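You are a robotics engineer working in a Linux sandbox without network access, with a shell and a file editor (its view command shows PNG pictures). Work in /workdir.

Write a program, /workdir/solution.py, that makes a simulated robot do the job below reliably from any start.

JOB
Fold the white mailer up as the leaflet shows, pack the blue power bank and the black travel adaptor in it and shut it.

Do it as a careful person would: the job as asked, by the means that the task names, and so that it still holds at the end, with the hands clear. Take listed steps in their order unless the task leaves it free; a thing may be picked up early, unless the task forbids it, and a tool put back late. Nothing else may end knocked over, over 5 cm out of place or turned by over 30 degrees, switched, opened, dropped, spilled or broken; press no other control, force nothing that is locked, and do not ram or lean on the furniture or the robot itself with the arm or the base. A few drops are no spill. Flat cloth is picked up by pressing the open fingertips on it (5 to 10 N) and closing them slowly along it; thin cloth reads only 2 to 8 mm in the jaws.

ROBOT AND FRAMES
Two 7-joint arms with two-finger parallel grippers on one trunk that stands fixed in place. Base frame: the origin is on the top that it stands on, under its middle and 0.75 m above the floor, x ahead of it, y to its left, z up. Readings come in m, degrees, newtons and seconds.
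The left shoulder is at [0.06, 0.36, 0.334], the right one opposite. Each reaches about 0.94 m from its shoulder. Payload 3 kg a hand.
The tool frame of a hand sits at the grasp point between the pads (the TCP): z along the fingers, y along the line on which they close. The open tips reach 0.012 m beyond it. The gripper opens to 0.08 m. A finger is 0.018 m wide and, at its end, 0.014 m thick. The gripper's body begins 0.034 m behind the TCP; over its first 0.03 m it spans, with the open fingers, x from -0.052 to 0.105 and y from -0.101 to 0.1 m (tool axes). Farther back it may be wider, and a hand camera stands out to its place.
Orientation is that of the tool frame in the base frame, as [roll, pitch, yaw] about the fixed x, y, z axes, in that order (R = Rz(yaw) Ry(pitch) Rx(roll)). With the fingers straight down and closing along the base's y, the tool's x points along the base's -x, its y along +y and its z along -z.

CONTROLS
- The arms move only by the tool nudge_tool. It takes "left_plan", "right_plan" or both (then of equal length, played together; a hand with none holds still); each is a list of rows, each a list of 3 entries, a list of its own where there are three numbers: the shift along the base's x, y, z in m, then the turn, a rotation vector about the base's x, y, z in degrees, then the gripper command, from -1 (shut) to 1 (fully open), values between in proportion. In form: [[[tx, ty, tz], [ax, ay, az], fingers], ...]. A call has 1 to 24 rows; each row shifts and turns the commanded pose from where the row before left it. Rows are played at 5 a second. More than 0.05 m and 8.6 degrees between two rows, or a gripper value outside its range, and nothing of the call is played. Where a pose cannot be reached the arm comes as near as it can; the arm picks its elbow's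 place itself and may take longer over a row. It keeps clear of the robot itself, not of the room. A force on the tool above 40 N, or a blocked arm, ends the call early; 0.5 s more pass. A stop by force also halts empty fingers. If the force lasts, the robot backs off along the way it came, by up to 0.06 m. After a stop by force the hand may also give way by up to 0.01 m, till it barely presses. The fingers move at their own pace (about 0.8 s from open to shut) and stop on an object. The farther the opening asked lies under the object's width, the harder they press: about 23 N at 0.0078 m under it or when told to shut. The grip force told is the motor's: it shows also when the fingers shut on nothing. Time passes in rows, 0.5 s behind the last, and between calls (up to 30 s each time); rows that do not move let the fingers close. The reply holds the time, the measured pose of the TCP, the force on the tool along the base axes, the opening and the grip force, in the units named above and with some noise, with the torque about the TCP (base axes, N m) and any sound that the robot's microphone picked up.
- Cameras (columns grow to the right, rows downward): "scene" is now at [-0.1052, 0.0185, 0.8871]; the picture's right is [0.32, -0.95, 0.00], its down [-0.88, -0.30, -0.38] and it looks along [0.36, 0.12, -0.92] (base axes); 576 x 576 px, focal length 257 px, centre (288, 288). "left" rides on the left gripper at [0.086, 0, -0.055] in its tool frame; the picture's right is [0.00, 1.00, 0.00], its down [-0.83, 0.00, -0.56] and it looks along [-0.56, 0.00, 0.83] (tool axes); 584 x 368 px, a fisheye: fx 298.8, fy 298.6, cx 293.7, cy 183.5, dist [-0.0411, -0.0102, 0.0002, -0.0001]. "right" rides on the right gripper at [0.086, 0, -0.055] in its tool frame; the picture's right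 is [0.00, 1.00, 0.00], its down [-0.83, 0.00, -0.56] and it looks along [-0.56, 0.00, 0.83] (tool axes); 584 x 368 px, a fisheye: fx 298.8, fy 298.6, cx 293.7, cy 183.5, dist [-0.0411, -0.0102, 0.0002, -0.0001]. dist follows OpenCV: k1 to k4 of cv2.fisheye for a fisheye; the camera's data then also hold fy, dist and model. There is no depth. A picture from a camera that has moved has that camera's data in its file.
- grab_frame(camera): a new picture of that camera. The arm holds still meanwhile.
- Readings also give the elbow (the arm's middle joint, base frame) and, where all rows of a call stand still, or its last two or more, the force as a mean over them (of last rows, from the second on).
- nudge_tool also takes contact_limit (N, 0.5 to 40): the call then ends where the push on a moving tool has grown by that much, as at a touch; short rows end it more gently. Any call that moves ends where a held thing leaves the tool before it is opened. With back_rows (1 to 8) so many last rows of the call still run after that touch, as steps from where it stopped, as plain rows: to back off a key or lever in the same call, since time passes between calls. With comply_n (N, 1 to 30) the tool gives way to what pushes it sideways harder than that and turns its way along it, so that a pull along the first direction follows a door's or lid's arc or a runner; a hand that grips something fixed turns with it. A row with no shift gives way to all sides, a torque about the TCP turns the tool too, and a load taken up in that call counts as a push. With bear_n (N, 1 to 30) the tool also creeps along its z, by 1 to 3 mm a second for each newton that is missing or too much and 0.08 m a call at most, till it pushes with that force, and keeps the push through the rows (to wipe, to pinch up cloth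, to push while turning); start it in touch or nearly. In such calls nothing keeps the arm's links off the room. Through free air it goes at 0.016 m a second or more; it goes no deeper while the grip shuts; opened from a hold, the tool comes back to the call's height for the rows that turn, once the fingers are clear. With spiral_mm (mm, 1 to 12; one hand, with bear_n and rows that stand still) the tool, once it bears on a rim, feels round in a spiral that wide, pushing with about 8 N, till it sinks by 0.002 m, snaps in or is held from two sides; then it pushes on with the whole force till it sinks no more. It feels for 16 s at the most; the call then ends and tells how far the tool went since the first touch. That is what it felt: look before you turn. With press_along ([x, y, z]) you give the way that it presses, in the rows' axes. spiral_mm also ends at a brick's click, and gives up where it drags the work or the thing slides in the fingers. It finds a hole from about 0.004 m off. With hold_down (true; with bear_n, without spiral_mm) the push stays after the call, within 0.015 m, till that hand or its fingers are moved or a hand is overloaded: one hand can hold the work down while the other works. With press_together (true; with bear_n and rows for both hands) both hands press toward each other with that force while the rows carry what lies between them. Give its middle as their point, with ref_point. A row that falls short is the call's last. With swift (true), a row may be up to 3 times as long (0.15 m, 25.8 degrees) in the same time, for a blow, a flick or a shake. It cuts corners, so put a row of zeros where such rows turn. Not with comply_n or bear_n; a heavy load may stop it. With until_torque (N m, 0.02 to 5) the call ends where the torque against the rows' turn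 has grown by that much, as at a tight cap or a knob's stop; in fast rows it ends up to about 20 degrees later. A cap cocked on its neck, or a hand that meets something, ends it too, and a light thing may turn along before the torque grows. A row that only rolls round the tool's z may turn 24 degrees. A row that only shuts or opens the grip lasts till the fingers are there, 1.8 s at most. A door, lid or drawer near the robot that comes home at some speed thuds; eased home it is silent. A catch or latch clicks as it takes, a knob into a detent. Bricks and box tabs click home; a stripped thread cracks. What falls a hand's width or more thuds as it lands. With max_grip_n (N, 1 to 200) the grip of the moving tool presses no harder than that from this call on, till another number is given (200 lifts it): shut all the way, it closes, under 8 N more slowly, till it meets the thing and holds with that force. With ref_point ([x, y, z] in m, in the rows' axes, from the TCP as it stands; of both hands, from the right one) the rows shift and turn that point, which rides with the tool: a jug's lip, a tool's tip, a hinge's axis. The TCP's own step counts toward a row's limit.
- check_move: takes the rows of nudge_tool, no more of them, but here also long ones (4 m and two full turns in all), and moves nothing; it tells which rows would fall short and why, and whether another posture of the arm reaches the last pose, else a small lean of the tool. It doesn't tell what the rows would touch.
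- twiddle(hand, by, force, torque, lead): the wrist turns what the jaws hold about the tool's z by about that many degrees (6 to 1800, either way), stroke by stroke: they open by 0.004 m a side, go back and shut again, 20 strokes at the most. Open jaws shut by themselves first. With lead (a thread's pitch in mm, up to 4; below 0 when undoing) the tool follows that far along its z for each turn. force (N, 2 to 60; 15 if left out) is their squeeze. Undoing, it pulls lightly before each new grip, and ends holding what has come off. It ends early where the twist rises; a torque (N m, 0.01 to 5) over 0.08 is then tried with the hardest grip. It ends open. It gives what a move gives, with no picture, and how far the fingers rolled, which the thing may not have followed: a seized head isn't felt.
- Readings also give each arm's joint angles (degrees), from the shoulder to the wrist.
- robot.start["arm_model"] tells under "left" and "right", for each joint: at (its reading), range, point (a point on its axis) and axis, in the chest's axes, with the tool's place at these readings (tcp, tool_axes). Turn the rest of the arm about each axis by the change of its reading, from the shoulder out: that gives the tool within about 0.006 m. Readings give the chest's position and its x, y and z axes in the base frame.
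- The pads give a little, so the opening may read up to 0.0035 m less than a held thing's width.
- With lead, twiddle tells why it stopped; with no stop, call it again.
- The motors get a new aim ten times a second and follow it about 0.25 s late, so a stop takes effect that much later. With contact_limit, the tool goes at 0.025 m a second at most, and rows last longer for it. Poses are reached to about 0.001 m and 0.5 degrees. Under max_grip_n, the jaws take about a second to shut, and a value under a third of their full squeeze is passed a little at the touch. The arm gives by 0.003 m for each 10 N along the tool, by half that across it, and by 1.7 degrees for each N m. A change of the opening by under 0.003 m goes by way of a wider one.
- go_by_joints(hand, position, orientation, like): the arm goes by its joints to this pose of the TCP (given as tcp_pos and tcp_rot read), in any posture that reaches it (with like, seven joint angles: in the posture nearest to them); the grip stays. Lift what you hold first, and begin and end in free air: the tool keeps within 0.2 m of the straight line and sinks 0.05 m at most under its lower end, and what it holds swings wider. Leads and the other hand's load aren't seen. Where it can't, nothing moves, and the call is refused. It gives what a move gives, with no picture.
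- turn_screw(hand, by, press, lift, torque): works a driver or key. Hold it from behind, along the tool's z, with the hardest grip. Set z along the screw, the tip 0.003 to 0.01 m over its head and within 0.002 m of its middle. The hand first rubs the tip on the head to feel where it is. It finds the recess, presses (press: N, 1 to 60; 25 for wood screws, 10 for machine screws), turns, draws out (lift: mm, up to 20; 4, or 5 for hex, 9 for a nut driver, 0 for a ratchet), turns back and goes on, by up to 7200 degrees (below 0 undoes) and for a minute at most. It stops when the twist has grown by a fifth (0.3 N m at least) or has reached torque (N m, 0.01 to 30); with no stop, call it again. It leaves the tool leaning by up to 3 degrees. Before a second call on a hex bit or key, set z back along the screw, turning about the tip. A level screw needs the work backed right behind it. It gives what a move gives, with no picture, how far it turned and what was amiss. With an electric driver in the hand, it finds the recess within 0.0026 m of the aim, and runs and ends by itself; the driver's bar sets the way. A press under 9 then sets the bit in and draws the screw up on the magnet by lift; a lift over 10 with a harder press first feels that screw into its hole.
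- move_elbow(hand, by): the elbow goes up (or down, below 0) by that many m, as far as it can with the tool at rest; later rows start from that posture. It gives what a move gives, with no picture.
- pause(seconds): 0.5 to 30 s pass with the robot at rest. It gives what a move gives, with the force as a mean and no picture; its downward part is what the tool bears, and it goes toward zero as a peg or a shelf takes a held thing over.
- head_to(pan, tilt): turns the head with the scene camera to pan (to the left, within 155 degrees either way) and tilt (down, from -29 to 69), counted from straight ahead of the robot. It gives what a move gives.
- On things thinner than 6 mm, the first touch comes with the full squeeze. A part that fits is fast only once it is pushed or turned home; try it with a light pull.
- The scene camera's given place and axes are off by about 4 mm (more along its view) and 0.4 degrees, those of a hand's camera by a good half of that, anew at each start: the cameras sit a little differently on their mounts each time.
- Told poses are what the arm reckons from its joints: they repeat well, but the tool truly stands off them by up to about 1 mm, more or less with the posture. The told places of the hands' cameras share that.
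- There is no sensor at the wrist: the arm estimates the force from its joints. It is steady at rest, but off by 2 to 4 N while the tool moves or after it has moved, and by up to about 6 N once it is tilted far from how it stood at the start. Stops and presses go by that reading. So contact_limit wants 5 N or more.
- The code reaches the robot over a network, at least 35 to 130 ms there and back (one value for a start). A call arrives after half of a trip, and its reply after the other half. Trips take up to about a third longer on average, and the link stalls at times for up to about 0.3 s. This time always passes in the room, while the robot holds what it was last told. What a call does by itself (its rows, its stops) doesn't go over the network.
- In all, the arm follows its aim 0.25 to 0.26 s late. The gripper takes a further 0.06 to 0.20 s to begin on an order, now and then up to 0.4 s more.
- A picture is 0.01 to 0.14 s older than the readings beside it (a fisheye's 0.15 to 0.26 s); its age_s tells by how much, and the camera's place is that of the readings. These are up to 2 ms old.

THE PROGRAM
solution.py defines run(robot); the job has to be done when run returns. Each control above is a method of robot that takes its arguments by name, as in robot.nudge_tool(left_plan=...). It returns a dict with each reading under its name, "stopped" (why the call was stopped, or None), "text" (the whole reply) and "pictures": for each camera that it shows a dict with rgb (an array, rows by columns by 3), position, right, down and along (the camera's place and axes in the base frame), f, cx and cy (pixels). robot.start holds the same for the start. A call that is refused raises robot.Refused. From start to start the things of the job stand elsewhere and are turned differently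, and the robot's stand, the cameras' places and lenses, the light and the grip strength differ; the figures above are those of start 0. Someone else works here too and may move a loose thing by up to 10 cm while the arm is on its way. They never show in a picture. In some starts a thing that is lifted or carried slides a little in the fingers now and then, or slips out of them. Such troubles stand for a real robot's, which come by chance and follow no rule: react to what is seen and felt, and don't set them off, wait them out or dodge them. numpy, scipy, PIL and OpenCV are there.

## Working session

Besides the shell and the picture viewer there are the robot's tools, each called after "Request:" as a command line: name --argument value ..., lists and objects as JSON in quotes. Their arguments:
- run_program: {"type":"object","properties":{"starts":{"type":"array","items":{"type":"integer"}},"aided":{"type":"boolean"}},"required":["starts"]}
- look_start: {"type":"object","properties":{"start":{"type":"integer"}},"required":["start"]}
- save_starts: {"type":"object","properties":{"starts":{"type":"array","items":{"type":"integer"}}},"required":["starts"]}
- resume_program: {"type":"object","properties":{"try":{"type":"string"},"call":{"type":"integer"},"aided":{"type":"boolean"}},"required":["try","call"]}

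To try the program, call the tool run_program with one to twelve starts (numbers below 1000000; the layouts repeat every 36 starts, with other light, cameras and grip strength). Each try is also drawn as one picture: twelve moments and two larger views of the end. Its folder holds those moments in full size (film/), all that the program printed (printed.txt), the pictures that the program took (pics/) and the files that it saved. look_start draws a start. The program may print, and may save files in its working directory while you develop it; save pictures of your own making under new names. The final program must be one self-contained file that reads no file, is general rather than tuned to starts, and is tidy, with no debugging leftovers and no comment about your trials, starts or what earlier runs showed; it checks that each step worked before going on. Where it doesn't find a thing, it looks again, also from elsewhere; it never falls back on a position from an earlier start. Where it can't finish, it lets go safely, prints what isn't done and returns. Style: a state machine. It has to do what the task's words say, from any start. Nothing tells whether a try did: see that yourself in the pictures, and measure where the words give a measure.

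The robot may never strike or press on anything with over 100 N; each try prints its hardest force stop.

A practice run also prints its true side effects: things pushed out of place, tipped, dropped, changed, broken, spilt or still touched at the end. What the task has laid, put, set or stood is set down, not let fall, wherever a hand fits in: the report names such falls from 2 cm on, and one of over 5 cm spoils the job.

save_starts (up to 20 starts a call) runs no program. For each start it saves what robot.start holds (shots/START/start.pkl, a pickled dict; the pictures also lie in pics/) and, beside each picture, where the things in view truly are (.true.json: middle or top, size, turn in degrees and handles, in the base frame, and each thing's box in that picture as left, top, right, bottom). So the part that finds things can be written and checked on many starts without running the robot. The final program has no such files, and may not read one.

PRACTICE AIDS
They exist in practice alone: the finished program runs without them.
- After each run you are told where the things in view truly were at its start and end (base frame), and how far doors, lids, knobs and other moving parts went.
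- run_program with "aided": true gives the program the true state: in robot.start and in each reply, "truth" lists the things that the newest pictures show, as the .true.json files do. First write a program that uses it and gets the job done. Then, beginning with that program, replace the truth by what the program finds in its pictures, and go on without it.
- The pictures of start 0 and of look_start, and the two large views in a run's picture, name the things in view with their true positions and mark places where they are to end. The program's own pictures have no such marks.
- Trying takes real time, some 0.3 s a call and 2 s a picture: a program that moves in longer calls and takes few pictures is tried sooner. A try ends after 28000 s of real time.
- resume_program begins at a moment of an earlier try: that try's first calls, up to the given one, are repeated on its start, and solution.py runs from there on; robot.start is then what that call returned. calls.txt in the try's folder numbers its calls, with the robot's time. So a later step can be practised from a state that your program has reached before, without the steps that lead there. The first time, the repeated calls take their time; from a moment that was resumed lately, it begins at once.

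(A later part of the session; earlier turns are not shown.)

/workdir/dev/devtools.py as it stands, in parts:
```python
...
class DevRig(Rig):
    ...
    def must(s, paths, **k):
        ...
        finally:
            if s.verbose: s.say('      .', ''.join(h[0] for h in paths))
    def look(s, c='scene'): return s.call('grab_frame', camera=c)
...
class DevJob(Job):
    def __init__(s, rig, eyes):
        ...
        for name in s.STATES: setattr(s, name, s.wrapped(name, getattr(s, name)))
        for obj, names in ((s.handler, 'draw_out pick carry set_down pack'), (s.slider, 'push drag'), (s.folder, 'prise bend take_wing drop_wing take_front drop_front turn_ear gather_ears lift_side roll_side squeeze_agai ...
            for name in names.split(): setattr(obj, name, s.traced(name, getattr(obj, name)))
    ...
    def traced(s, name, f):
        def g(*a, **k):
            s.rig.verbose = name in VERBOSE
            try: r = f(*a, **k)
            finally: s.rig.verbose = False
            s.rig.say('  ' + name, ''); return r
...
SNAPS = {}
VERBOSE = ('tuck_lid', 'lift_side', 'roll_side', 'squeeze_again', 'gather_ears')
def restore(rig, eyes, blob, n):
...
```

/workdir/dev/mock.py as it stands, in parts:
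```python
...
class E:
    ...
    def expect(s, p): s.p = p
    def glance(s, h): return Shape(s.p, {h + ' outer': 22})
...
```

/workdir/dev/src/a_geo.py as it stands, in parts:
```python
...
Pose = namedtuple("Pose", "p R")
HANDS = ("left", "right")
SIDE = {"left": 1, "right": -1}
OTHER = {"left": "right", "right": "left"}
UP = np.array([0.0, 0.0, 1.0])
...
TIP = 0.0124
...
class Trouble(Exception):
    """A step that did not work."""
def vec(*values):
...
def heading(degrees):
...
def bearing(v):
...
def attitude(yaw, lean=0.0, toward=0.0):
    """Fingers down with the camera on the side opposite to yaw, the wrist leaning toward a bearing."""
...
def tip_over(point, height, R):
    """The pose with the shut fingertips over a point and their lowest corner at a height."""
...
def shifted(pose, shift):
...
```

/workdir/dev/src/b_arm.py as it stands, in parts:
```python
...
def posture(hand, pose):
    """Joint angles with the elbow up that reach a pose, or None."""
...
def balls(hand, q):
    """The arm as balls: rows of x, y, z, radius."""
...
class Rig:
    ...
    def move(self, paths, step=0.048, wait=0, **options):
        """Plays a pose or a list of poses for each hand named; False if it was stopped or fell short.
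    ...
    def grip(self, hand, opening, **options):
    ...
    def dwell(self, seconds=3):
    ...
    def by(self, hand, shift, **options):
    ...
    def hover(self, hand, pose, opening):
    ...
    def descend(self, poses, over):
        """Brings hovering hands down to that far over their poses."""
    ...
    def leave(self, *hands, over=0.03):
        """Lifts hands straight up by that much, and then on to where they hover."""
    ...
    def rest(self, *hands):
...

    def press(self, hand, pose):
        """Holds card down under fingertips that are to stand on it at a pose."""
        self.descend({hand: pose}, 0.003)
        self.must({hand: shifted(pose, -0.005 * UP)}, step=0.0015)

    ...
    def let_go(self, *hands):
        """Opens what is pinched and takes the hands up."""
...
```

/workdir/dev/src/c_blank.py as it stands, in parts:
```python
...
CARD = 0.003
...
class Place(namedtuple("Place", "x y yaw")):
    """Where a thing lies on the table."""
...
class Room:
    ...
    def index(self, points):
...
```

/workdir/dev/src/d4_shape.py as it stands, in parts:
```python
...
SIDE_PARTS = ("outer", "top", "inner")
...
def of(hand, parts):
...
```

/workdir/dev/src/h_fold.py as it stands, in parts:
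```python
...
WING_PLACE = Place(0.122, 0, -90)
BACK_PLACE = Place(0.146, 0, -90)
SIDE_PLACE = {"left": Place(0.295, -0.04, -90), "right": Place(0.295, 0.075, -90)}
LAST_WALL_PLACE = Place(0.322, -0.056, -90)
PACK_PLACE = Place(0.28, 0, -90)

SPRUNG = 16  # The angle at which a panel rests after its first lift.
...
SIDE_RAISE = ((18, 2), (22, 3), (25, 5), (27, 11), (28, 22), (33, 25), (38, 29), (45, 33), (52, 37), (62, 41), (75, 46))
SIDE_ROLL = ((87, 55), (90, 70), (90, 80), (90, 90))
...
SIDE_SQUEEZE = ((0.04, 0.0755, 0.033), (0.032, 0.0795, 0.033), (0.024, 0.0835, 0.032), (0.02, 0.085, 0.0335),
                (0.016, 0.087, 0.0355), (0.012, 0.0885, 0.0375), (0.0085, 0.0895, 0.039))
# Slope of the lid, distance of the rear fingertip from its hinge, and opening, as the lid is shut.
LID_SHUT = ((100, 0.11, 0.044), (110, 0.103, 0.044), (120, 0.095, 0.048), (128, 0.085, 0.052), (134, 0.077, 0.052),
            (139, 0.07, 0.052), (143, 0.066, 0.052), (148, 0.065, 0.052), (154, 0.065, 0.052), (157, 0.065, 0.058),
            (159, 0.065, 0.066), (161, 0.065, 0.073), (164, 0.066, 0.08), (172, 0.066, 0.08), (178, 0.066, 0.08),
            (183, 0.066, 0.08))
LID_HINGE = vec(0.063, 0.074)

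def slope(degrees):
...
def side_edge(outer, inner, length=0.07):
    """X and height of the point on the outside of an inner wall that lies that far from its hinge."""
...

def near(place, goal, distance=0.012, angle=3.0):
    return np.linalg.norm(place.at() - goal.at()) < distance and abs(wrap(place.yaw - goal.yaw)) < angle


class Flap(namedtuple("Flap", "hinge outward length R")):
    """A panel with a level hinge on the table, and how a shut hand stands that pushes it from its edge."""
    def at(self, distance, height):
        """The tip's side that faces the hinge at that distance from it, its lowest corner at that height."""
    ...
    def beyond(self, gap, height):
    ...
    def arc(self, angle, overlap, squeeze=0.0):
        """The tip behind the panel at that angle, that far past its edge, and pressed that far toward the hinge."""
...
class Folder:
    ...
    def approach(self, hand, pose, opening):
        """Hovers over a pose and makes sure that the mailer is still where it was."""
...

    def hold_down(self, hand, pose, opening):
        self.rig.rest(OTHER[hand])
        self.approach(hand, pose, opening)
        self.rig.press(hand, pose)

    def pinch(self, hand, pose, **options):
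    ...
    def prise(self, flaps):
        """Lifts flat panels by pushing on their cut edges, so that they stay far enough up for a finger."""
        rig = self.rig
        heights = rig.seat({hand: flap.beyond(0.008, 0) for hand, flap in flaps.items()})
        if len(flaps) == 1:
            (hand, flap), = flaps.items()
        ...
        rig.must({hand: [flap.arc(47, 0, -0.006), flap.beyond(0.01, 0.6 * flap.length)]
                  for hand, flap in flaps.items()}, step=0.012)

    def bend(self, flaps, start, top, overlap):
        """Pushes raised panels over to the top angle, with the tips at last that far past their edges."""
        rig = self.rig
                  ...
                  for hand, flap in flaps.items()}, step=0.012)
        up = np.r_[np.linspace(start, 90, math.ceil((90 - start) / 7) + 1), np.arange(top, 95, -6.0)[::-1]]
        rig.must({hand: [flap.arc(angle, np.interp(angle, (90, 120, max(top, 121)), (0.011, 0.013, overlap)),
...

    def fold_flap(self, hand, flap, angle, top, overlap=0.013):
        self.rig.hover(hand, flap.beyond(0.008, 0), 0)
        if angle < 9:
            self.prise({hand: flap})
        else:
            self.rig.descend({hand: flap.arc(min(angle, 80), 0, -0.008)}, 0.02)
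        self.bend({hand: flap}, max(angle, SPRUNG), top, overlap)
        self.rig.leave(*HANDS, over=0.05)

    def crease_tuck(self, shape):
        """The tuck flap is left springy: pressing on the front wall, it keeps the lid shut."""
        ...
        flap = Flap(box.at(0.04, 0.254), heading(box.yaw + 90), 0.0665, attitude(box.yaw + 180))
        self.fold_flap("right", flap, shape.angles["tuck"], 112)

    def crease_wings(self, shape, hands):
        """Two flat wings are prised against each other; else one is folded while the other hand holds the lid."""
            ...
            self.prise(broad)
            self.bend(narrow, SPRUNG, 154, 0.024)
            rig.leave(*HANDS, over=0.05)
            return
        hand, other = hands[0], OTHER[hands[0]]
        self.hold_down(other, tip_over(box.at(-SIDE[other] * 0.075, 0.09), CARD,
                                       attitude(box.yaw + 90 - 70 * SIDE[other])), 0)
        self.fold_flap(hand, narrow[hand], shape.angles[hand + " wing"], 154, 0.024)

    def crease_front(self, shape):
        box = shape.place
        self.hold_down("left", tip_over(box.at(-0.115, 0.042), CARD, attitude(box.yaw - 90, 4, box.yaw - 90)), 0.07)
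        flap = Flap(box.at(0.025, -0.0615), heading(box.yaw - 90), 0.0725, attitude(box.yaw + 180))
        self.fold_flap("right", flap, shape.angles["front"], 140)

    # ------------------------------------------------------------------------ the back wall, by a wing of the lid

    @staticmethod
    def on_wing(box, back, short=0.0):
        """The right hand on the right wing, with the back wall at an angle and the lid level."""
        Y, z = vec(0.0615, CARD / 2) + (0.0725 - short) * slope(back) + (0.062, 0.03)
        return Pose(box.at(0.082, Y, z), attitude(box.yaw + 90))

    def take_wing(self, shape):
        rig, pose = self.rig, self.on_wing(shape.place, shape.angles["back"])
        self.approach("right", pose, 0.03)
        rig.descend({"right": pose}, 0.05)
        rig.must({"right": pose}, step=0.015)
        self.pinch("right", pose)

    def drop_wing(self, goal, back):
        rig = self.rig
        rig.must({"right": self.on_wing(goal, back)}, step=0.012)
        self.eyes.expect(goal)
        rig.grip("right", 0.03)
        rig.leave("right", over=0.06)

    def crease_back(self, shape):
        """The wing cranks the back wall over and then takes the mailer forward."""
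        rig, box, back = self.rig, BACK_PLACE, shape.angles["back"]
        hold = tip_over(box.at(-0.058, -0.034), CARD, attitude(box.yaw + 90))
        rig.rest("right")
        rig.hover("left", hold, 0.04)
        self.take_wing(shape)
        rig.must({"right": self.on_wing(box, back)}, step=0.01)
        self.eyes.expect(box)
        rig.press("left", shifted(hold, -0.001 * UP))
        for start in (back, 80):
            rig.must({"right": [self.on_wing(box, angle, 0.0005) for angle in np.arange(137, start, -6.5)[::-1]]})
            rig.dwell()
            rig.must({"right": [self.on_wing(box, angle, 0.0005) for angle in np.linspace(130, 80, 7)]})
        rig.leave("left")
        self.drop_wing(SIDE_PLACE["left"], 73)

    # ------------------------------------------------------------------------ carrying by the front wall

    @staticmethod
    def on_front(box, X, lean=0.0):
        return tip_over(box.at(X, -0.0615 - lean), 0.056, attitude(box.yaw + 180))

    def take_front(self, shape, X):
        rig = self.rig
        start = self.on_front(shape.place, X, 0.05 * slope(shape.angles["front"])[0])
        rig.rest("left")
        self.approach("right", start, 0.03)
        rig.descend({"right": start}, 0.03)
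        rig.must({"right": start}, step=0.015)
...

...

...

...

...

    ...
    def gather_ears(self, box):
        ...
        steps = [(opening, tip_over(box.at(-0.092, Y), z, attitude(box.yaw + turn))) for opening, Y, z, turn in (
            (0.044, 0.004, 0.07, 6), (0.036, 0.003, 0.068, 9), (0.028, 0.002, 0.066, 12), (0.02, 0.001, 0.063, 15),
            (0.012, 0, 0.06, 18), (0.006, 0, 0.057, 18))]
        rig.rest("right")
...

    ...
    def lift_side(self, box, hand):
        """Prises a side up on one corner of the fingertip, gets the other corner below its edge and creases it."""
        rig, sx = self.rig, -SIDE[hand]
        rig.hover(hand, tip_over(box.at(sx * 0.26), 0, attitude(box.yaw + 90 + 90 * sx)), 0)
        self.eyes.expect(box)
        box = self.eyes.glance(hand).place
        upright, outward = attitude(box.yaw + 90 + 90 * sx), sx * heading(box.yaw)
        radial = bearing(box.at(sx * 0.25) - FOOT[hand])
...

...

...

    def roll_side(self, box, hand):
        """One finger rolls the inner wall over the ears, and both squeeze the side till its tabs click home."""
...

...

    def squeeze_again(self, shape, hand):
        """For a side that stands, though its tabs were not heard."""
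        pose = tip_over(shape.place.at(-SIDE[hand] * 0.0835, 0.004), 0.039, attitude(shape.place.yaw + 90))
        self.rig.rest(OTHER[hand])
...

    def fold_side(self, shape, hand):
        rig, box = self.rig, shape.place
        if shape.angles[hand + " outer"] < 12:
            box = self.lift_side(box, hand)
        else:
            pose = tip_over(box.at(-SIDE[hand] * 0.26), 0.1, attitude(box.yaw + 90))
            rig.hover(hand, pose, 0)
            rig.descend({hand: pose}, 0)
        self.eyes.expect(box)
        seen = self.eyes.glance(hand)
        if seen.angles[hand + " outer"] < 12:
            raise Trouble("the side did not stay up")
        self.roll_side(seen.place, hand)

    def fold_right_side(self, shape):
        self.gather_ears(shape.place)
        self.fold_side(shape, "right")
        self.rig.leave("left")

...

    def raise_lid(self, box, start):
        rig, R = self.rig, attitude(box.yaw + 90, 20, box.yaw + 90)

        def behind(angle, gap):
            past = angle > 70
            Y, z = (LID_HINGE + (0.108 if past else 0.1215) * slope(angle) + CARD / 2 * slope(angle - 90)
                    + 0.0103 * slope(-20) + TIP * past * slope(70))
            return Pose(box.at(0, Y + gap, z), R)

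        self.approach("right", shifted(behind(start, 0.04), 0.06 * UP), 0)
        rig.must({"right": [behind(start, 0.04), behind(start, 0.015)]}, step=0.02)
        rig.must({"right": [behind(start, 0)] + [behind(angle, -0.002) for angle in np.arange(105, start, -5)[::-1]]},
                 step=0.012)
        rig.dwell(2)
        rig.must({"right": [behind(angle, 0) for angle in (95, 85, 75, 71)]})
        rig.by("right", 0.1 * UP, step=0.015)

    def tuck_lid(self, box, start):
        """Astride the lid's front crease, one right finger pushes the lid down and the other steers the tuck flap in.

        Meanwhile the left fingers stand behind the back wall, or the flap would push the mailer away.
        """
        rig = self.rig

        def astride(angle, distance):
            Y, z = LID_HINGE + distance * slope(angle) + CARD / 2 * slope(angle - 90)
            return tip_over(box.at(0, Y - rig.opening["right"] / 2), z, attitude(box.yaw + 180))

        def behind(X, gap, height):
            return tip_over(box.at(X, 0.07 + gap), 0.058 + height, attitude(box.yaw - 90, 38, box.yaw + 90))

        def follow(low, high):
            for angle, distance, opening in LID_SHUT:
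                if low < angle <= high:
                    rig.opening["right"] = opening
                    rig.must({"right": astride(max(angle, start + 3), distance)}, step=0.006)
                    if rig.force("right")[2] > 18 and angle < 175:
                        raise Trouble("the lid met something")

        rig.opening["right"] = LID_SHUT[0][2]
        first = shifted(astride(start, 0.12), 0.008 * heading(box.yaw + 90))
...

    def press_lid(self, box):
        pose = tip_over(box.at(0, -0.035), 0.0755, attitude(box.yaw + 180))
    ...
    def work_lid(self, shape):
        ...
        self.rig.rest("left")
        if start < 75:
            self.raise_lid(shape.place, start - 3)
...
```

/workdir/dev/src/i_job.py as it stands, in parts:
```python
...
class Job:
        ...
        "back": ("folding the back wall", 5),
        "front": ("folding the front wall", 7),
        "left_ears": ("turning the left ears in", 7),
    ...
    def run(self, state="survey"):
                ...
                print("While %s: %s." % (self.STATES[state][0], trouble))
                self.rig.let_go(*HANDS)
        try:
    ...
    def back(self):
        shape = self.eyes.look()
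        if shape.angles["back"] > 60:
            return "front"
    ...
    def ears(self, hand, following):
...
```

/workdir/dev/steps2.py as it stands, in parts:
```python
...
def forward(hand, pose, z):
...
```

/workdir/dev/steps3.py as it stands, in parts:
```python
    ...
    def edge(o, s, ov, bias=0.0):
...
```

```bash
cd /workdir; X='rbe|rfe|ro|rt|ri|lbe|lfe|lo|lt|li|lw|rw'; for s in 65 37; do echo "--$s"; n=$(grep -m1 "raise_lid t" runs/069_start$s/log.txt | sed 's/^\[\([0-9]*\)\].*/\1/'); dev/seg.sh 069_start$s $((n+7)) $((n+38)) 110 $X; done; for s in 37 39 45 62 63 65; do echo $s $(grep "tuck_lid t\|TROUBLE.*lid" runs/069_start$s/log.txt | sed 's/.*box//; s/ l[a-z]*=[0-9]*//g; s/ r[a-z]*=[0-9]*//g' | tr '\n' '|'); done
```

```text
--65
[638] SHAPE3 0.79 err 1.7,-0.1,-0.4  t=1119 |278,-2,-90 B=87 F=90 L=-6 T=60
[641] t=1127 | l [394,187,123] F[0,0,0] g50 |278,-2,-90 B=87 L=-6 T=60
[645] t=1131 | r [346,-3,260] F[-2,-2,1] g44 |278,-2,-90 B=87 L=-6 T=60
[646] t=1134 | r [346,-3,203] F[-1,-2,9] g44 |278,-2,-90 B=87 L=-10 T=105
[647] t=1136 | r [304,-3,198] F[-4,0,9] g44 |279,-2,-90 tilt(10, 0.012) B=84 F=90 L=34 T=76
[648] t=1137 | r [286,-3,186] F[-4,-2,5] g44 |281,-2,-90 tilt(16, 0.018) B=84 F=90 L=52 T=62
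[649] t=1138 | r [273,-3,171] F[-2,-2,4] g48 |283,-2,-90 tilt(20, 0.023) B=84 F=90 L=67 T=61
[650] t=1140 | r [266,-3,155] F[-1,-1,2] g53 |296,-4,-87 B=84 F=90 L=54 T=61
[651] t=1143 | l [378,-4,82] F[4,4,23] g49 |296,-4,-87 B=86 F=90 L=52 T=62
[652] t=1145 | l [365,-4,82] F[10,0,21] g50 |291,-4,-88 B=91 F=90 L=46 T=73
[653] t=1146 | r [264,-2,144] F[-3,0,2] g53 |291,-4,-88 B=91 F=90 L=50 T=84
[654] t=1147 | r [264,-3,134] F[-5,0,2] g53 |291,-4,-88 B=91 F=90 L=54 T=93
[655] t=1148 | r [265,-3,128] F[-4,0,2] g53 |291,-4,-88 B=91 F=90 L=56 T=98
[656] t=1148 | r [262,-3,124] F[-3,2,4] g53 |291,-4,-88 B=91 F=90 L=59 T=96
[657] t=1149 | r [259,-3,118] F[-5,-1,5] g53 |291,-4,-88 B=91 F=90 L=64 T=91
[658] t=1151 | r [255,-3,114] F[-3,0,2] g58 |291,-4,-88 B=91 F=90 L=68 T=73
[660] t=1155 | r [251,-3,112] F[-1,0,3] g67 |291,-4,-88 B=91 F=90 L=69 T=61
[661] t=1156 | r [246,-3,110] F[-1,-1,2] g72 |291,-4,-88 B=91 F=90 L=72 T=61
[662] t=1158 | r [240,-3,107] F[0,0,2] g80 |291,-4,-88 B=91 F=90 L=74 T=60
[663] t=1159 | r [238,-3,98] F[0,-1,3] g80 |291,-4,-88 B=91 F=90 L=82 T=60
[664] t=1160 | r [237,-2,92] F[-2,-2,7] g80 |291,-4,-88 B=91 F=90 L=86 T=53
[665] t=1161 | r [237,-3,90] F[-4,-6,15] g80 |291,-4,-88 B=91 F=90 L=87 T=42
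[668] t=1167 | l [409,187,200] F[0,0,-1] g50 | r [237,-3,201] F[1,0,0] g80 |290,-4,-88 B=91 F=90 L=37 T=51
[668]   tuck_lid t=1167 |290,-4,-88 B=91 F=90 L=37 T=51
== lid [668] t=1167
--37
[800] SHAPE3 0.86 err 1.0,-0.9,-0.1  t=1404 |277,0,-91 B=87 F=90 L=-4 T=60
[803] t=1413 | l [393,188,124] F[2,2,-1] g50 |277,0,-91 B=87 L=-4 T=60
[807] t=1417 | r [343,-2,260] F[0,2,0] g44 |277,0,-91 B=87 L=-4 T=60
[808] t=1419 | r [345,-2,203] F[1,-1,10] g44 |277,0,-91 B=87 L=-9 T=104
[809] t=1421 | r [302,-1,197] F[-1,0,7] g44 |278,1,-91 tilt(10, 0.012) B=84 F=90 L=34 T=75
[810] t=1422 | r [285,0,186] F[-2,1,5] g44 |280,1,-91 tilt(15, 0.017) B=84 F=90 L=51 T=62
[811] t=1424 | r [270,0,171] F[-1,1,3] g48 |281,1,-91 tilt(19, 0.022) B=84 F=90 L=66 T=61
[812] t=1425 | r [264,0,155] F[1,3,1] g52 |289,1,-91 B=84 F=90 L=52 T=69
[813] t=1428 | l [372,-2,74] F[3,2,1] g50 |287,1,-90 B=84 F=90 L=51 T=72
[814] t=1430 | l [357,-2,74] F[4,3,2] g50 |275,1,-91 B=86 F=90 L=44 T=92
[815] t=1431 | r [263,-1,144] F[-2,3,3] g52 |274,1,-91 B=86 F=90 L=48 T=100
[816] t=1432 | r [263,-1,135] F[-2,2,4] g52 |274,1,-90 B=86 F=90 L=53 T=107
[817] t=1434 | r [263,0,129] F[-3,2,4] g52 |274,1,-90 B=86 F=90 L=57 T=112
[818] t=1434 | r [260,0,124] F[-1,2,6] g52 |274,1,-90 B=86 F=90 L=61 T=112
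[819] t=1436 | r [257,0,119] F[-1,1,6] g52 |274,1,-90 B=86 F=90 L=66 T=110
[820] t=1437 | r [254,0,115] F[2,2,3] g58 |274,1,-91 B=86 F=90 L=69 T=100
[822] t=1441 | r [248,0,112] F[2,2,2] g67 |271,1,-91 B=86 F=90 L=70 T=100
[823] t=1442 | r [244,0,110] F[3,2,2] g73 |270,1,-91 B=86 F=90 L=72 T=100
[824] t=1443 | r [238,-1,107] F[2,2,1] g80 |268,1,-91 B=87 F=90 L=75 T=99
[825] t=1444 | r [236,0,98] F[0,2,2] g80 |268,1,-91 B=87 F=90 L=83 T=94
[826] t=1445 | r [235,0,91] F[-1,2,2] g80 |268,1,-91 B=87 F=90 L=90 T=89
[827] t=1446 | r [235,0,86] F[-1,2,2] g80 |268,1,-91 B=87 F=90 L=96 T=84
[830] t=1452 | l [408,188,200] F[1,3,1] g50 | r [234,-1,200] F[0,2,-1] g80 |268,1,-91 B=87 F=90 L=96 T=84
[830]   tuck_lid t=1452 |268,1,-91 B=87 F=90 L=96 T=84
== lid [830] t=1452
37 268,1,-91 B=87 F=90 L=96 T=84|
39 288,-4,-86 B=91 F=90 L=38 T=51| 284,-4,-88 B=91 F=89 L=91 T=88|
45 273,-1,-91 B=88 F=90 L=94 T=85|
62 270,0,-91 B=87 F=89 L=95 T=84|
63 271,-2,-90 B=87 F=90 L=96 T=84|
65 290,-4,-88 B=91 F=90 L=37 T=51| 289,-4,-88 B=91 F=89 L=91 T=88|
```

```bash
cd /workdir; X='rbe|rfe|ro|rt|ri|lbe|lfe|lo|lt|li|lw|rw|F'; dev/seg.sh 069_start65 675 705 110 $X; grep -n "out of reach" runs/069_*/log.txt | cut -c1-250 | awk -F: '{print $1}' | uniq -c; grep -m3 -A0 "out of reach" runs/069_start36/log.txt | cut -c1-300;  dev/seg.sh 069_start36 649 680 110 $X
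```

```text
[675] SHAPE3 0.75 err 0.1,0.3,0.1 L+6 T-7 t=1175 |290,-4,-88 B=91 L=37 T=51
[678] t=1183 | l [396,191,123] F[0,-1,0] g50 |290,-4,-88 L=37 T=51
[682] t=1187 | r [263,-5,234] F[-2,0,2] g44 |290,-4,-88 B=91 L=37 T=51
[683] t=1189 | r [263,-4,173] F[-2,0,2] g44 |290,-4,-88 B=91 L=38 T=64
[684] t=1190 | r [257,-4,168] F[-2,0,1] g44 |290,-4,-88 B=91 L=41 T=63
[685] t=1193 | l [383,1,74] F[0,0,0] g50 |290,-4,-88 B=91 L=41 T=63
[686] t=1195 | l [368,0,73] F[0,1,0] g50 |290,-4,-88 B=91 L=41 T=63
[687] t=1196 | r [262,-5,163] F[-4,0,2] g44 |291,-4,-88 B=91 L=41 T=72
[688] t=1197 | r [265,-4,157] F[-5,-1,4] g48 |292,-4,-88 B=91 L=42 T=79
[689] t=1198 | r [270,-4,150] F[-5,-1,3] g52 |292,-4,-88 B=91 L=43 T=90
[690] t=1199 | r [274,-4,144] F[-6,0,2] g53 |292,-4,-88 B=91 L=45 T=101
[691] t=1200 | r [275,-4,134] F[-6,0,2] g53 |292,-4,-88 B=91 L=49 T=110
[692] t=1200 | r [275,-4,128] F[-5,-1,3] g53 |292,-4,-88 B=91 L=52 T=115
[693] t=1201 | r [272,-4,123] F[-3,-1,4] g53 |292,-4,-88 B=91 L=56 T=114
[694] t=1202 | r [270,-4,118] F[-4,-2,5] g53 |292,-4,-88 B=91 L=60 T=113
[695] t=1204 | r [266,-4,114] F[0,-1,2] g58 |292,-4,-88 B=91 L=64 T=106
[697] t=1208 | r [260,-4,112] F[0,-1,2] g66 |291,-4,-88 B=91 L=67 T=105
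[698] t=1209 | r [256,-4,110] F[0,-1,1] g73 |290,-4,-88 B=91 L=68 T=105
[699] t=1210 | r [251,-5,106] F[0,-1,2] g80 |289,-4,-88 B=91 L=72 T=103
[700] t=1211 | r [248,-5,98] F[0,-1,2] g80 |289,-4,-88 B=91 L=80 T=99
[701] t=1212 | r [247,-4,91] F[-2,0,4] g80 |289,-4,-88 B=91 L=86 T=94
[702] t=1213 | r [247,-5,86] F[-2,-1,4] g80 |289,-4,-88 B=91 L=91 T=88
[705] t=1220 | l [410,192,200] F[0,0,-1] g50 | r [247,-6,200] F[0,0,1] g80 |289,-4,-88 B=91 L=91 T=88
[705]   tuck_lid t=1220 |289,-4,-88 B=91 L=91 T=88
== lid [705] t=1220
      8 runs/069_start36/log.txt
   [641] nudge_tool  right hand out of reach, approached as far as the arm can: row 2 (row 2: the arm would meet the other arm; short by 0.004 m and 0.0 degrees)
--
   [667] nudge_tool  right hand out of reach, approached as far as the arm can: row 2 (row 2: the arm would meet the other arm; short by 0.004 m and 0.0 degrees)
--
   [693] nudge_tool  right hand out of reach, approached as far as the arm can: row 2 (row 2: the arm would meet the other arm; short by 0.004 m and 0.0 degrees)
[655] SHAPE3 0.83 err 4.0,-0.1,-0.2  t=1135 |293,-3,-90 B=84 L=38 T=60
[658] t=1143 | l [409,187,123] F[0,0,0] g50 |293,-3,-90 B=84 L=38 T=60
[662] t=1147 | r [284,-3,245] F[1,1,0] g44 |293,-3,-90 B=84 L=38 T=60
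[663] t=1149 | r [284,-3,184] F[1,0,2] g44 |293,-3,-90 B=84 L=38 T=66
[664] t=1150 | r [276,-3,178] F[1,-1,1] g44 |293,-3,-90 B=84 L=42 T=64
[665] t=1154 | l [389,-2,74] F[1,1,2] g50 |293,-3,-90 B=84 L=42 T=64
[666] t=1155 | l [377,-2,74] F[4,0,-1] g50 |291,-3,-90 B=84 L=42 T=64
   [667]  right hand out of reach, approached as far as the arm can: row 2 (row 2: the arm would meet the othe
[667] t=1156 | r [277,-3,178] F[0,1,1] g44 |291,-3,-90 B=84 L=42 T=66
[668] TROUBLE a move was stopped or fell short @lid:2197>work_lid:2041>tuck_lid:2018>follow:2003>must:2247>mus
== lid [674] t=1166
```

```bash
cd /workdir; cat > tmp/c1.py <<'E'
exec(''.join(open('/workdir/dev/src/%s.py'%n).read() for n in 'a_geo b_arm c_blank'.split()))
np.set_printoptions(precision=0,suppress=True)
def rep(L,R,tag):
    ql,qr=posture('left',L),posture('right',R)
    if ql is None or qr is None: print(tag,'unreach'); return
    a,b=balls('left',ql),balls('right',qr)
    D=np.linalg.norm(a[:,None,:3]-b[None,:,:3],axis=2)-a[:,None,3]-b[None,:,3]
    D=D.reshape(12,5,12,5).min((1,3)); o=np.argsort(D.ravel())[:4]
    print(tag,ql,qr,[(int(k//12),int(k%12),int(D.ravel()[k]*1000)) for k in o])
for tag,lx,rx,rz in (('36 fail',.377,.281,.174),('36 ok',.377,.277,.178),('65',.368,.262,.163),('65',.368,.270,.150),('65',.368,.275,.134),('37',.357,.264,.155)):
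    rep(Pose(vec(lx,0,.074),attitude(-180,38,0)),Pose(vec(rx,0,rz),attitude(90)),tag)
for lean,tw in ((38,0),(45,0),(50,0),(45,-15),(45,15)):
    rep(Pose(vec(.37,0,.074),attitude(-180+tw,lean,tw)),Pose(vec(.275,0,.17),attitude(90)),(lean,tw))
E
python3 tmp/c1.py; grep "TROUBLE a move" runs/069_start36/log.txt | head -2 | cut -c100-300
```

```text
36 fail [  30.   30.   11.  119.   21.   63. -154.] [ 58.  -5.  -0. 152.   0.  33. -32.] [(7, 10, 6), (6, 8, 14), (6, 9, 34), (9, 10, 41)]
36 ok [  30.   30.   11.  119.   21.   63. -154.] [ 59.  -6.  -0. 152.   0.  34. -31.] [(7, 10, 6), (6, 8, 18), (6, 9, 36), (6, 10, 41)]
65 [  31.   29.   11.  120.   21.   63. -154.] [ 61.  -5.   0. 154.   0.  31. -29.] [(7, 10, 20), (6, 8, 25), (9, 10, 42), (6, 9, 47)]
65 [  31.   29.   11.  120.   21.   63. -154.] [ 60.  -2.   0. 153.   0.  29. -30.] [(6, 8, 18), (7, 10, 24), (9, 10, 29), (10, 10, 43)]
65 [  31.   29.   11.  120.   21.   63. -154.] [ 59.   1.   0. 153.   0.  26. -31.] [(6, 8, 16), (9, 10, 17), (10, 10, 27), (7, 10, 33)]
37 [  31.   28.   11.  122.   22.   62. -154.] [ 60.  -3.  -0. 154.   0.  30. -30.] [(6, 8, 14), (7, 10, 17), (9, 10, 27), (6, 9, 39)]
(38, 0) [  30.   29.   11.  120.   21.   63. -154.] [ 59.  -5.  -0. 152.   0.  33. -31.] [(7, 10, 8), (6, 8, 14), (6, 9, 34), (9, 10, 37)]
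(45, 0) [  28.   33.   12.  115.   22.   70. -155.] [ 59.  -5.  -0. 152.   0.  33. -31.] [(7, 10, 25), (6, 8, 38), (9, 10, 52), (6, 10, 52)]
(50, 0) [  27.   36.   12.  112.   23.   76. -155.] [ 59.  -5.  -0. 152.   0.  33. -31.] [(7, 10, 39), (6, 8, 53), (6, 10, 58), (9, 10, 62)]
(45, -15) [  35.   35.    8.  110.   15.   77. -161.] [ 59.  -5.  -0. 152.   0.  33. -31.] [(6, 8, 18), (7, 10, 26), (6, 7, 40), (5, 8, 42)]
(45, 15) [  22.   30.   16.  121.   30.   63. -149.] [ 59.  -5.  -0. 152.   0.  33. -31.] [(7, 10, 24), (6, 8, 51), (9, 10, 51), (6, 10, 57)]
st:2247>must:285 t=1122 | l [427,188,123] F[1,-1,-1] g50 q[26,17,-7,129,15,71,-170] | r [278,-3,178] F[0,0,1] g44 q[58,-6,1,152,0,34,-32] | box 293,-3,-90 B=84 F=91 L=42 T=65 lbe=90 li=99 lo=90 lt=80 l
st:2247>must:285 t=1159 | l [427,187,123] F[0,-1,-1] g50 q[26,17,-6,129,15,71,-170] | r [277,-3,177] F[1,0,1] g44 q[58,-6,1,152,0,34,-31] | box 291,-3,-90 B=84 F=91 L=42 T=66 lbe=90 li=99 lo=90 lt=80 l
```

```bash
cd /workdir; cp -r dev/src dev/src_069; python3 - <<'E'
import re
def sub(f, a, b, n=1):
    p='/workdir/dev/src/'+f; s=open(p).read(); assert s.count(a)>=1, (f,a[:60]); open(p,'w').write(s.replace(a,b) if n==0 else s.replace(a,b,n))
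def block(f, start, end, new):
    p='/workdir/dev/src/'+f; s=open(p).read(); i=s.index(start); j=s.index(end,i) if end else len(s); open(p,'w').write(s[:i]+new+s[j:])
sub('b_arm.py','''    def press(self, hand, pose):''','''    def press(self, hand, pose, depth=0.005):''')
sub('b_arm.py','''shifted(pose, -0.005 * UP)}, step=0.0015)''','''shifted(pose, -depth * UP)}, step=0.0015)''')
block('h_fold.py','BACK_PLACE =','PACK_PLACE =','''BACK_PLACE = Place(0.16, 0, -90)
SIDE_PLACE = {"left": Place(0.292, -0.04, -90), "right": Place(0.292, 0.075, -90)}
LAST_WALL_PLACE = Place(0.334, -0.077, -83)
''')
block('h_fold.py','LID_SHUT =','LID_HINGE','''LID_SHUT = ((133, 0.11, 0.044), (133, 0.103, 0.044), (133, 0.095, 0.048), (133, 0.085, 0.052), (134, 0.077, 0.052),
            (139, 0.07, 0.052), (143, 0.066, 0.052), (148, 0.065, 0.052), (154, 0.065, 0.052), (157, 0.065, 0.058))
LID_HOME = ((159, 0.065, 0.066), (161, 0.065, 0.073), (164, 0.066, 0.08), (172, 0.066, 0.08), (178, 0.066, 0.08),
            (183, 0.066, 0.08))
''')
sub('h_fold.py','''    def hold_down(self, hand, pose, opening):''','''    def hold_down(self, hand, pose, opening, depth=0.005):''')
sub('h_fold.py','''        self.rig.press(hand, pose)
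''','''        self.rig.press(hand, pose, depth)
''')
sub('h_fold.py','''so that they stay far enough up for a finger."""''','''so that they stay far enough up for a finger.

        Gives the flaps as they were felt.
        """''')
sub('h_fold.py','''                  for hand, flap in flaps.items()}, step=0.012)

    def bend''','''                  for hand, flap in flaps.items()}, step=0.012)
        return flaps

    def bend''')
sub('h_fold.py','''        up = np.r_[np.linspace(start, 90, math.ceil((90 - start) / 7) + 1), np.arange(top, 95, -6.0)[::-1]]''','''        up = np.r_[np.linspace(start, min(top, 90), math.ceil((90 - start) / 7) + 1), np.arange(top, 95, -6.0)[::-1]]''')
block('h_fold.py','    def fold_flap','    def crease_tuck','''    def fold_flap(self, hand, flap, angle, top, overlap=0.013):
        self.rig.hover(hand, flap.beyond(0.008, 0), 0)
        if angle < 13:
            flap = self.prise({hand: flap})[hand]
        else:
            self.rig.descend({hand: flap.arc(min(angle, 80), 0, -0.008)}, 0.02)
        self.bend({hand: flap}, max(angle, SPRUNG), top, overlap)

''')
sub('h_fold.py','''shape.angles["tuck"], 112)
''','''shape.angles["tuck"], 112)
        self.rig.leave(*HANDS, over=0.05)
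''')
sub('h_fold.py','''            self.bend(narrow, SPRUNG, 154, 0.024)
            rig.leave(*HANDS, over=0.05)
            return
        hand, other = hands[0], OTHER[hands[0]]
        self.hold_down(other, tip_over(box.at(-SIDE[other] * 0.075, 0.09), CARD,
                                       attitude(box.yaw + 90 - 70 * SIDE[other])), 0)
        self.fold_flap(hand, narrow[hand], shape.angles[hand + " wing"], 154, 0.024)
''','''            self.bend(narrow, SPRUNG, 154, 0.024)
        else:
            hand, other = hands[0], OTHER[hands[0]]
            self.hold_down(other, tip_over(box.at(-SIDE[other] * 0.075, 0.09), CARD,
                                           attitude(box.yaw + 90 - 70 * SIDE[other])), 0)
            self.fold_flap(hand, narrow[hand], shape.angles[hand + " wing"], 154, 0.024)
        rig.leave(*HANDS, over=0.05)
''')
block('h_fold.py','    def crease_front','    # ------------------------------------------------------------------------ the back wall','''    def crease_front(self, shape):
        """The wall is lifted with the left hand close to its hinge, and bent over with that hand out of its way."""
        rig, box, front = self.rig, shape.place, shape.angles["front"]
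        Y, lean, top = (-0.032, 0, 76) if front < 22 else (0.042, 4, 143)
        self.hold_down("left", tip_over(box.at(-0.115, Y), CARD, attitude(box.yaw - 90, lean, box.yaw - 90)), 0.07, 0.007)
        self.fold_flap("right", Flap(box.at(0.025, -0.0615), heading(box.yaw - 90), 0.0725, attitude(box.yaw + 180)), front, top)
        rig.leave("right", over=0.05)
        # The push may have crept the mailer toward the table's edge.
        rig.by("left", 0.003 * UP, step=0.002)
        rig.by("left", vec(np.clip(SIDE_PLACE["left"].x - 0.005 - box.x, -0.015, 0), 0, 0), step=0.003)
        rig.leave("left", over=0.05)

''')
sub('h_fold.py','''(0.062, 0.03)''','''(0.037, 0.03)''')
block('h_fold.py','    def crease_back','    # ------------------------------------------------------------------------ carrying by the front','''    def crease_back(self, shape):
        """The wing cranks the back wall over, the left hand making way for it, and then takes the mailer forward."""
        rig, box, back = self.rig, BACK_PLACE, shape.angles["back"]
        close, aside = (tip_over(box.at(-0.058, Y), CARD, attitude(box.yaw + 90)) for Y in (0.016, -0.034))

        def crank(start, end):
            angles = np.linspace(start, end, math.ceil(abs(end - start) / 6.5) + 1)[1:]
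            rig.must({"right": [self.on_wing(box, angle, 0.001) for angle in angles]})

        rig.rest("right")
        rig.hover("left", aside, 0.04)
        self.take_wing(shape)
        rig.must({"right": self.on_wing(box, back)}, step=0.01)
        self.eyes.expect(box)
        if back < 30:
            rig.press("left", close, 0.006)
            crank(back, 88)
            back = 36
            crank(88, back)
            rig.by("left", 0.012 * UP, step=0.006)
        rig.press("left", aside, 0.0055)
        for start, end in ((back, 90), (90, 76)):
            crank(start, 138)
            rig.dwell()
            crank(138, end)
        rig.leave("left")
        self.drop_wing(SIDE_PLACE["left"], 72)

''')
sub('h_fold.py','''(0.02, 0.001, 0.063, 15),
            (0.012, 0, 0.06, 18), (0.006, 0, 0.057, 18))]''','''(0.02, 0.002, 0.063, 15),
            (0.012, 0.002, 0.06, 18), (0.006, 0.002, 0.057, 18), (0, 0.002, 0.056, 18))]''')
block('h_fold.py','    def roll_side','    def squeeze_again','''    @staticmethod
    def astride_side(box, hand, X, z):
        return tip_over(box.at(-SIDE[hand] * X, 0.004), z, attitude(box.yaw + 90))

    def roll_side(self, box, hand):
        """One finger raises a side that has been lifted and rolls its inner wall over the ears."""
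        rig = self.rig

        def face(X, z):
            return self.astride_side(box, hand, X + 0.0145 + rig.opening[hand] / 2, z)

        def behind(outer, inner, squeeze=0.0):
            over = outer + inner > 90
            X, z = side_edge(outer, inner, 0.07 - 0.015 * over)
            return face(X - squeeze, z - 0.015 * (not over))

        rig.must({hand: [face(0.245, 0.08), face(0.25, 0.04)]}, step=0.015)
        rig.must({hand: [behind(*angles, 0.001) for angles in SIDE_RAISE]}, step=0.012)
        for rig.opening[hand] in (0.016, 0.032, 0.048, 0.065):
            rig.must({hand: behind(*SIDE_RAISE[-1], 0.001)})
        rig.must({hand: [behind(*angles) for angles in SIDE_ROLL] + [face(0.033, 0.063)]}, step=0.008)
        for rig.opening[hand] in (0.056, 0.048):
            rig.must({hand: face(0.033, 0.063)})

    def catch_side(self, box, hand, outer):
        """A side that has been rolled and has sprung open again is raised by the lower finger of a leaning hand."""
        rig, outward = self.rig, -SIDE[hand] * heading(box.yaw)

        def behind(angle, gap, lean):
            X, z = vec(0.093, CARD / 2) + 0.0615 * slope(angle) + (0.0025 + gap) * slope(angle - 90)
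            R = attitude(box.yaw + 90, lean, bearing(outward))
            across = R[:, 1] * np.sign(R[:, 1] @ outward)
            return Pose(box.at(0, 0.004, z) + X * outward - TIP * R[:, 2] - rig.opening[hand] / 2 * across, R)

        rig.opening[hand] = 0.07
        start = behind(outer, 0.016, 28)
        over = shifted(start, -0.045 * start.R[:, 2])
        rig.hover(hand, over, 0.07)
        rig.descend({hand: over}, 0)
        rig.must({hand: start}, step=0.008)
        for angle, rig.opening[hand] in zip(np.linspace(outer, 80, 4), (0.07, 0.063, 0.056, 0.048)):
            rig.must({hand: behind(angle, 0, 28)}, step=0.006)
        rig.must({hand: [behind(90, 0, lean) for lean in (28, 21, 14, 7, 0)]}, step=0.006)

    def squeeze_side(self, box, hand):
        """The fingers go down astride a side that is rolled over, and close on it."""
        rig = self.rig
        rig.must({hand: self.astride_side(box, hand, 0.0715, 0.033)}, step=0.005)
        rig.clicks = 0
        for rig.opening[hand], X, z in SIDE_SQUEEZE:
            rig.must({hand: self.astride_side(box, hand, X, z)}, step=0.002, wait=1 if rig.opening[hand] > 0.022 else 2)
        self.squeeze_home(box, hand)

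    def squeeze_home(self, box, hand):
        """With the fingers astride a side: squeezes it and pushes it down till both tabs have clicked."""
        rig = self.rig
        for force in (7, 12, 20, 9):
            rig.opening[hand] = 0.014
            rig.must({hand: self.astride_side(box, hand, 0.0895, 0.039)}, step=0.003, wait=2)
            if rig.clicks >= 2:
                break
            rig.opening[hand] = 0
            rig.must({hand: self.astride_side(box, hand, 0.0885, 0.039)}, wait=4, max_grip_n=force)
            for z in (0.034, 0.031, 0.029, 0.027, 0.025):
                if rig.clicks < 2 and rig.force(hand)[2] < 22:
                    rig.move({hand: self.astride_side(box, hand, 0.0885, z)}, step=0.002, wait=1)
        rig.grip(hand, 0.03, max_grip_n=200)
        rig.leave(hand, over=0.055)

''')
sub('h_fold.py','''        pose = tip_over(shape.place.at(-SIDE[hand] * 0.0835, 0.004), 0.039, attitude(shape.place.yaw + 90))''','''        pose = self.astride_side(shape.place, hand, 0.0835, 0.039)''')
block('h_fold.py','    def fold_side','    def fold_right_side','''    def fold_side(self, shape, hand):
        """Goes on with a side from where it stands: flat, lifted, or rolled and sprung open."""
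        rig, box = self.rig, shape.place
        rig.hover(hand, tip_over(box.at(-SIDE[hand] * 0.26), 0, attitude(box.yaw + 90 - 90 * SIDE[hand])), 0)
        self.eyes.expect(box)
        shape = self.eyes.glance(hand)
        if rise(shape, hand) < 0.028:
            self.eyes.expect(self.lift_side(shape.place, hand))
            shape = self.eyes.glance(hand)
            if rise(shape, hand) < 0.022:
                raise Trouble("the side did not stay up")
        if shape.angles[hand + " top"] + shape.angles[hand + " inner"] > 70:
            self.catch_side(shape.place, hand, shape.angles[hand + " outer"])
        else:
            self.roll_side(shape.place, hand)
        self.squeeze_side(shape.place, hand)

''')
sub('h_fold.py','''        rig.hover(hand, tip_over(box.at(sx * 0.26), 0, attitude(box.yaw + 90 + 90 * sx)), 0)
        self.eyes.expect(box)
        box = self.eyes.glance(hand).place
''','')
sub('h_fold.py','''def near(place''','''def rise(shape, hand):
    """How high the free edge of a side stands."""
    outer, top, inner = (shape.angles[name] for name in of(hand, SIDE_PARTS))
    return side_edge(outer, top + inner)[1]


def near(place''')
block('h_fold.py','    def raise_lid','    def press_lid','''    def raise_lid(self, box, start):
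        """Creases the lid till it rests half shut; the finger slides toward the hinge, so that the mailer does not tip."""
        rig, R = self.rig, attitude(box.yaw + 90, 20, box.yaw + 90)

        def behind(angle, gap):
            past = angle > 70
            distance = np.interp(angle, (80, 105, 130, 150), (0.11, 0.1, 0.089, 0.083)) if past else 0.1215
            Y, z = (LID_HINGE + distance * slope(angle) + CARD / 2 * slope(angle - 90)
                    + 0.0103 * slope(-20) + TIP * past * slope(70))
            return Pose(box.at(0, Y + gap, z), R)

        self.approach("right", shifted(behind(start, 0.04), 0.06 * UP), 0)
        rig.must({"right": [behind(start, 0.04), behind(start, 0.015)]}, step=0.02)
        rig.must({"right": [behind(start, 0)] + [behind(angle, -0.002) for angle in np.arange(140, start, -5)[::-1]]},
                 step=0.012)
        for angle in (147, 154, 161, 168):
            rig.must({"right": behind(angle, 0)}, step=0.006)
            if rig.force("right")[2] > 18:
                raise Trouble("the lid met something")
        rig.dwell()
        rig.must({"right": [behind(angle, 0) for angle in np.arange(160, 105, -8)]})
        rig.must({"right": [behind(112, 0.015), shifted(behind(112, 0.015), 0.07 * UP)]}, step=0.02)

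    def tuck_lid(self, box, start):
        """Astride the lid's front crease, one right finger pushes the lid down and the other steers the tuck flap in.

        Meanwhile the left fingers stand behind the back wall, or the flap would push the mailer away.
        """
        rig = self.rig

        def astride(angle, distance):
            Y, z = LID_HINGE + distance * slope(angle) + CARD / 2 * slope(angle - 90)
            return tip_over(box.at(0, Y - rig.opening["right"] / 2), z, attitude(box.yaw + 180))

        def behind(X, gap, height):
            return tip_over(box.at(X, 0.07 + gap), 0.058 + height, attitude(box.yaw - 90, 38, box.yaw + 90))

        def follow(steps):
            for angle, distance, rig.opening["right"] in steps:
                rig.must({"right": astride(max(angle, start + 3), distance)}, step=0.006)
                if rig.force("right")[2] > 18 and angle < 175:
                    raise Trouble("the lid met something")

        rig.opening["right"] = LID_SHUT[0][2]
        first = shifted(astride(start, 0.12), 0.008 * heading(box.yaw + 90))
        rig.hover("left", behind(-0.19, 0.035, 0.05), 0.05)
        rig.must({"left": behind(-0.19, 0.035, 0.05)})
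        self.approach("right", shifted(first, 0.055 * UP), LID_SHUT[0][2])
        rig.must({"right": shifted(first, 0.055 * UP)}, wait=3)
        rig.must({"right": shifted(first, -0.006 * UP)}, step=0.008)
        follow(LID_SHUT[:1])
        try:
            rig.must({"left": [behind(-0.08, 0.035, 0.035), behind(0, 0.03, 0.02), behind(0, 0.015, 0)]}, step=0.02)
            rig.must({"left": behind(0, -0.001, 0)}, step=0.004)
            follow(LID_SHUT[1:])
        finally:
            rig.move({"left": [behind(0, 0.03, 0.005), behind(-0.08, 0.05, 0.035), behind(-0.19, 0.05, 0.05)]}, step=0.02)
        follow(LID_HOME)
        rig.dwell()
        rig.by("right", 0.03 * UP, step=0.006)
        rig.leave(*HANDS)

''')
sub('h_fold.py','if start < 75:','if start < 112:')
sub('i_job.py','self.rig.let_go(*HANDS)','self.rig.let_go("right", "left")')
sub('i_job.py','''shape.angles["back"] > 60''','''shape.angles["back"] > 62''')
sub('i_job.py','''"front": ("folding the front wall", 7)''','''"front": ("folding the front wall", 9)''')
s=open('/workdir/dev/devtools.py').read()
s=s.replace("VERBOSE = ('tuck_lid', 'lift_side', 'roll_side', 'squeeze_again', 'gather_ears')","VERBOSE = ('tuck_lid', 'raise_lid', 'lift_side', 'catch_side', 'squeeze_side', 'squeeze_again', 'gather_ears', 'prise', 'bend', 'crease_back')")
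s=s.replace("lift_side roll_side squeeze_again raise_lid","lift_side roll_side catch_side squeeze_side crease_back squeeze_again raise_lid")
s=s.replace("""            s.rig.verbose = name in VERBOSE
            try: r = f(*a, **k)
            finally: s.rig.verbose = False""","""            was = s.rig.verbose; s.rig.verbose = name in VERBOSE
            try: r = f(*a, **k)
            finally: s.rig.verbose = was""")
s=s.replace("""''.join(h[0] for h in paths))""","""''.join(h[0] for h in HANDS if h in paths or s.aim[h].p[2] < 0.1))""")
open('/workdir/dev/devtools.py','w').write(s)
E
cat dev/off.py | head -30
```

```text
import glob
src=''.join(open(f).read() for f in sorted(glob.glob('/workdir/dev/src/*.py')))
exec(src)
np.set_printoptions(precision=3, suppress=True, linewidth=200)
def rep(hand, pose, other=None):
    q=posture(hand,pose)
    if q is None: return 'none'
    oq=REST_POSTURE[OTHER[hand]] if other is None else posture(OTHER[hand],other)
    own=balls(hand,q)
    return 'q%s self%.0f post%.0f oth%.0f'%(str(np.round(q).astype(int).tolist()).replace(' ',''),1000*gap_between(own[WRIST_BALLS], own[:3*BALLS_EACH]),1000*gap_between(own,POST),1000*gap_between(own,balls(OTHER[hand],oq)) if oq is not None else -999)
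```

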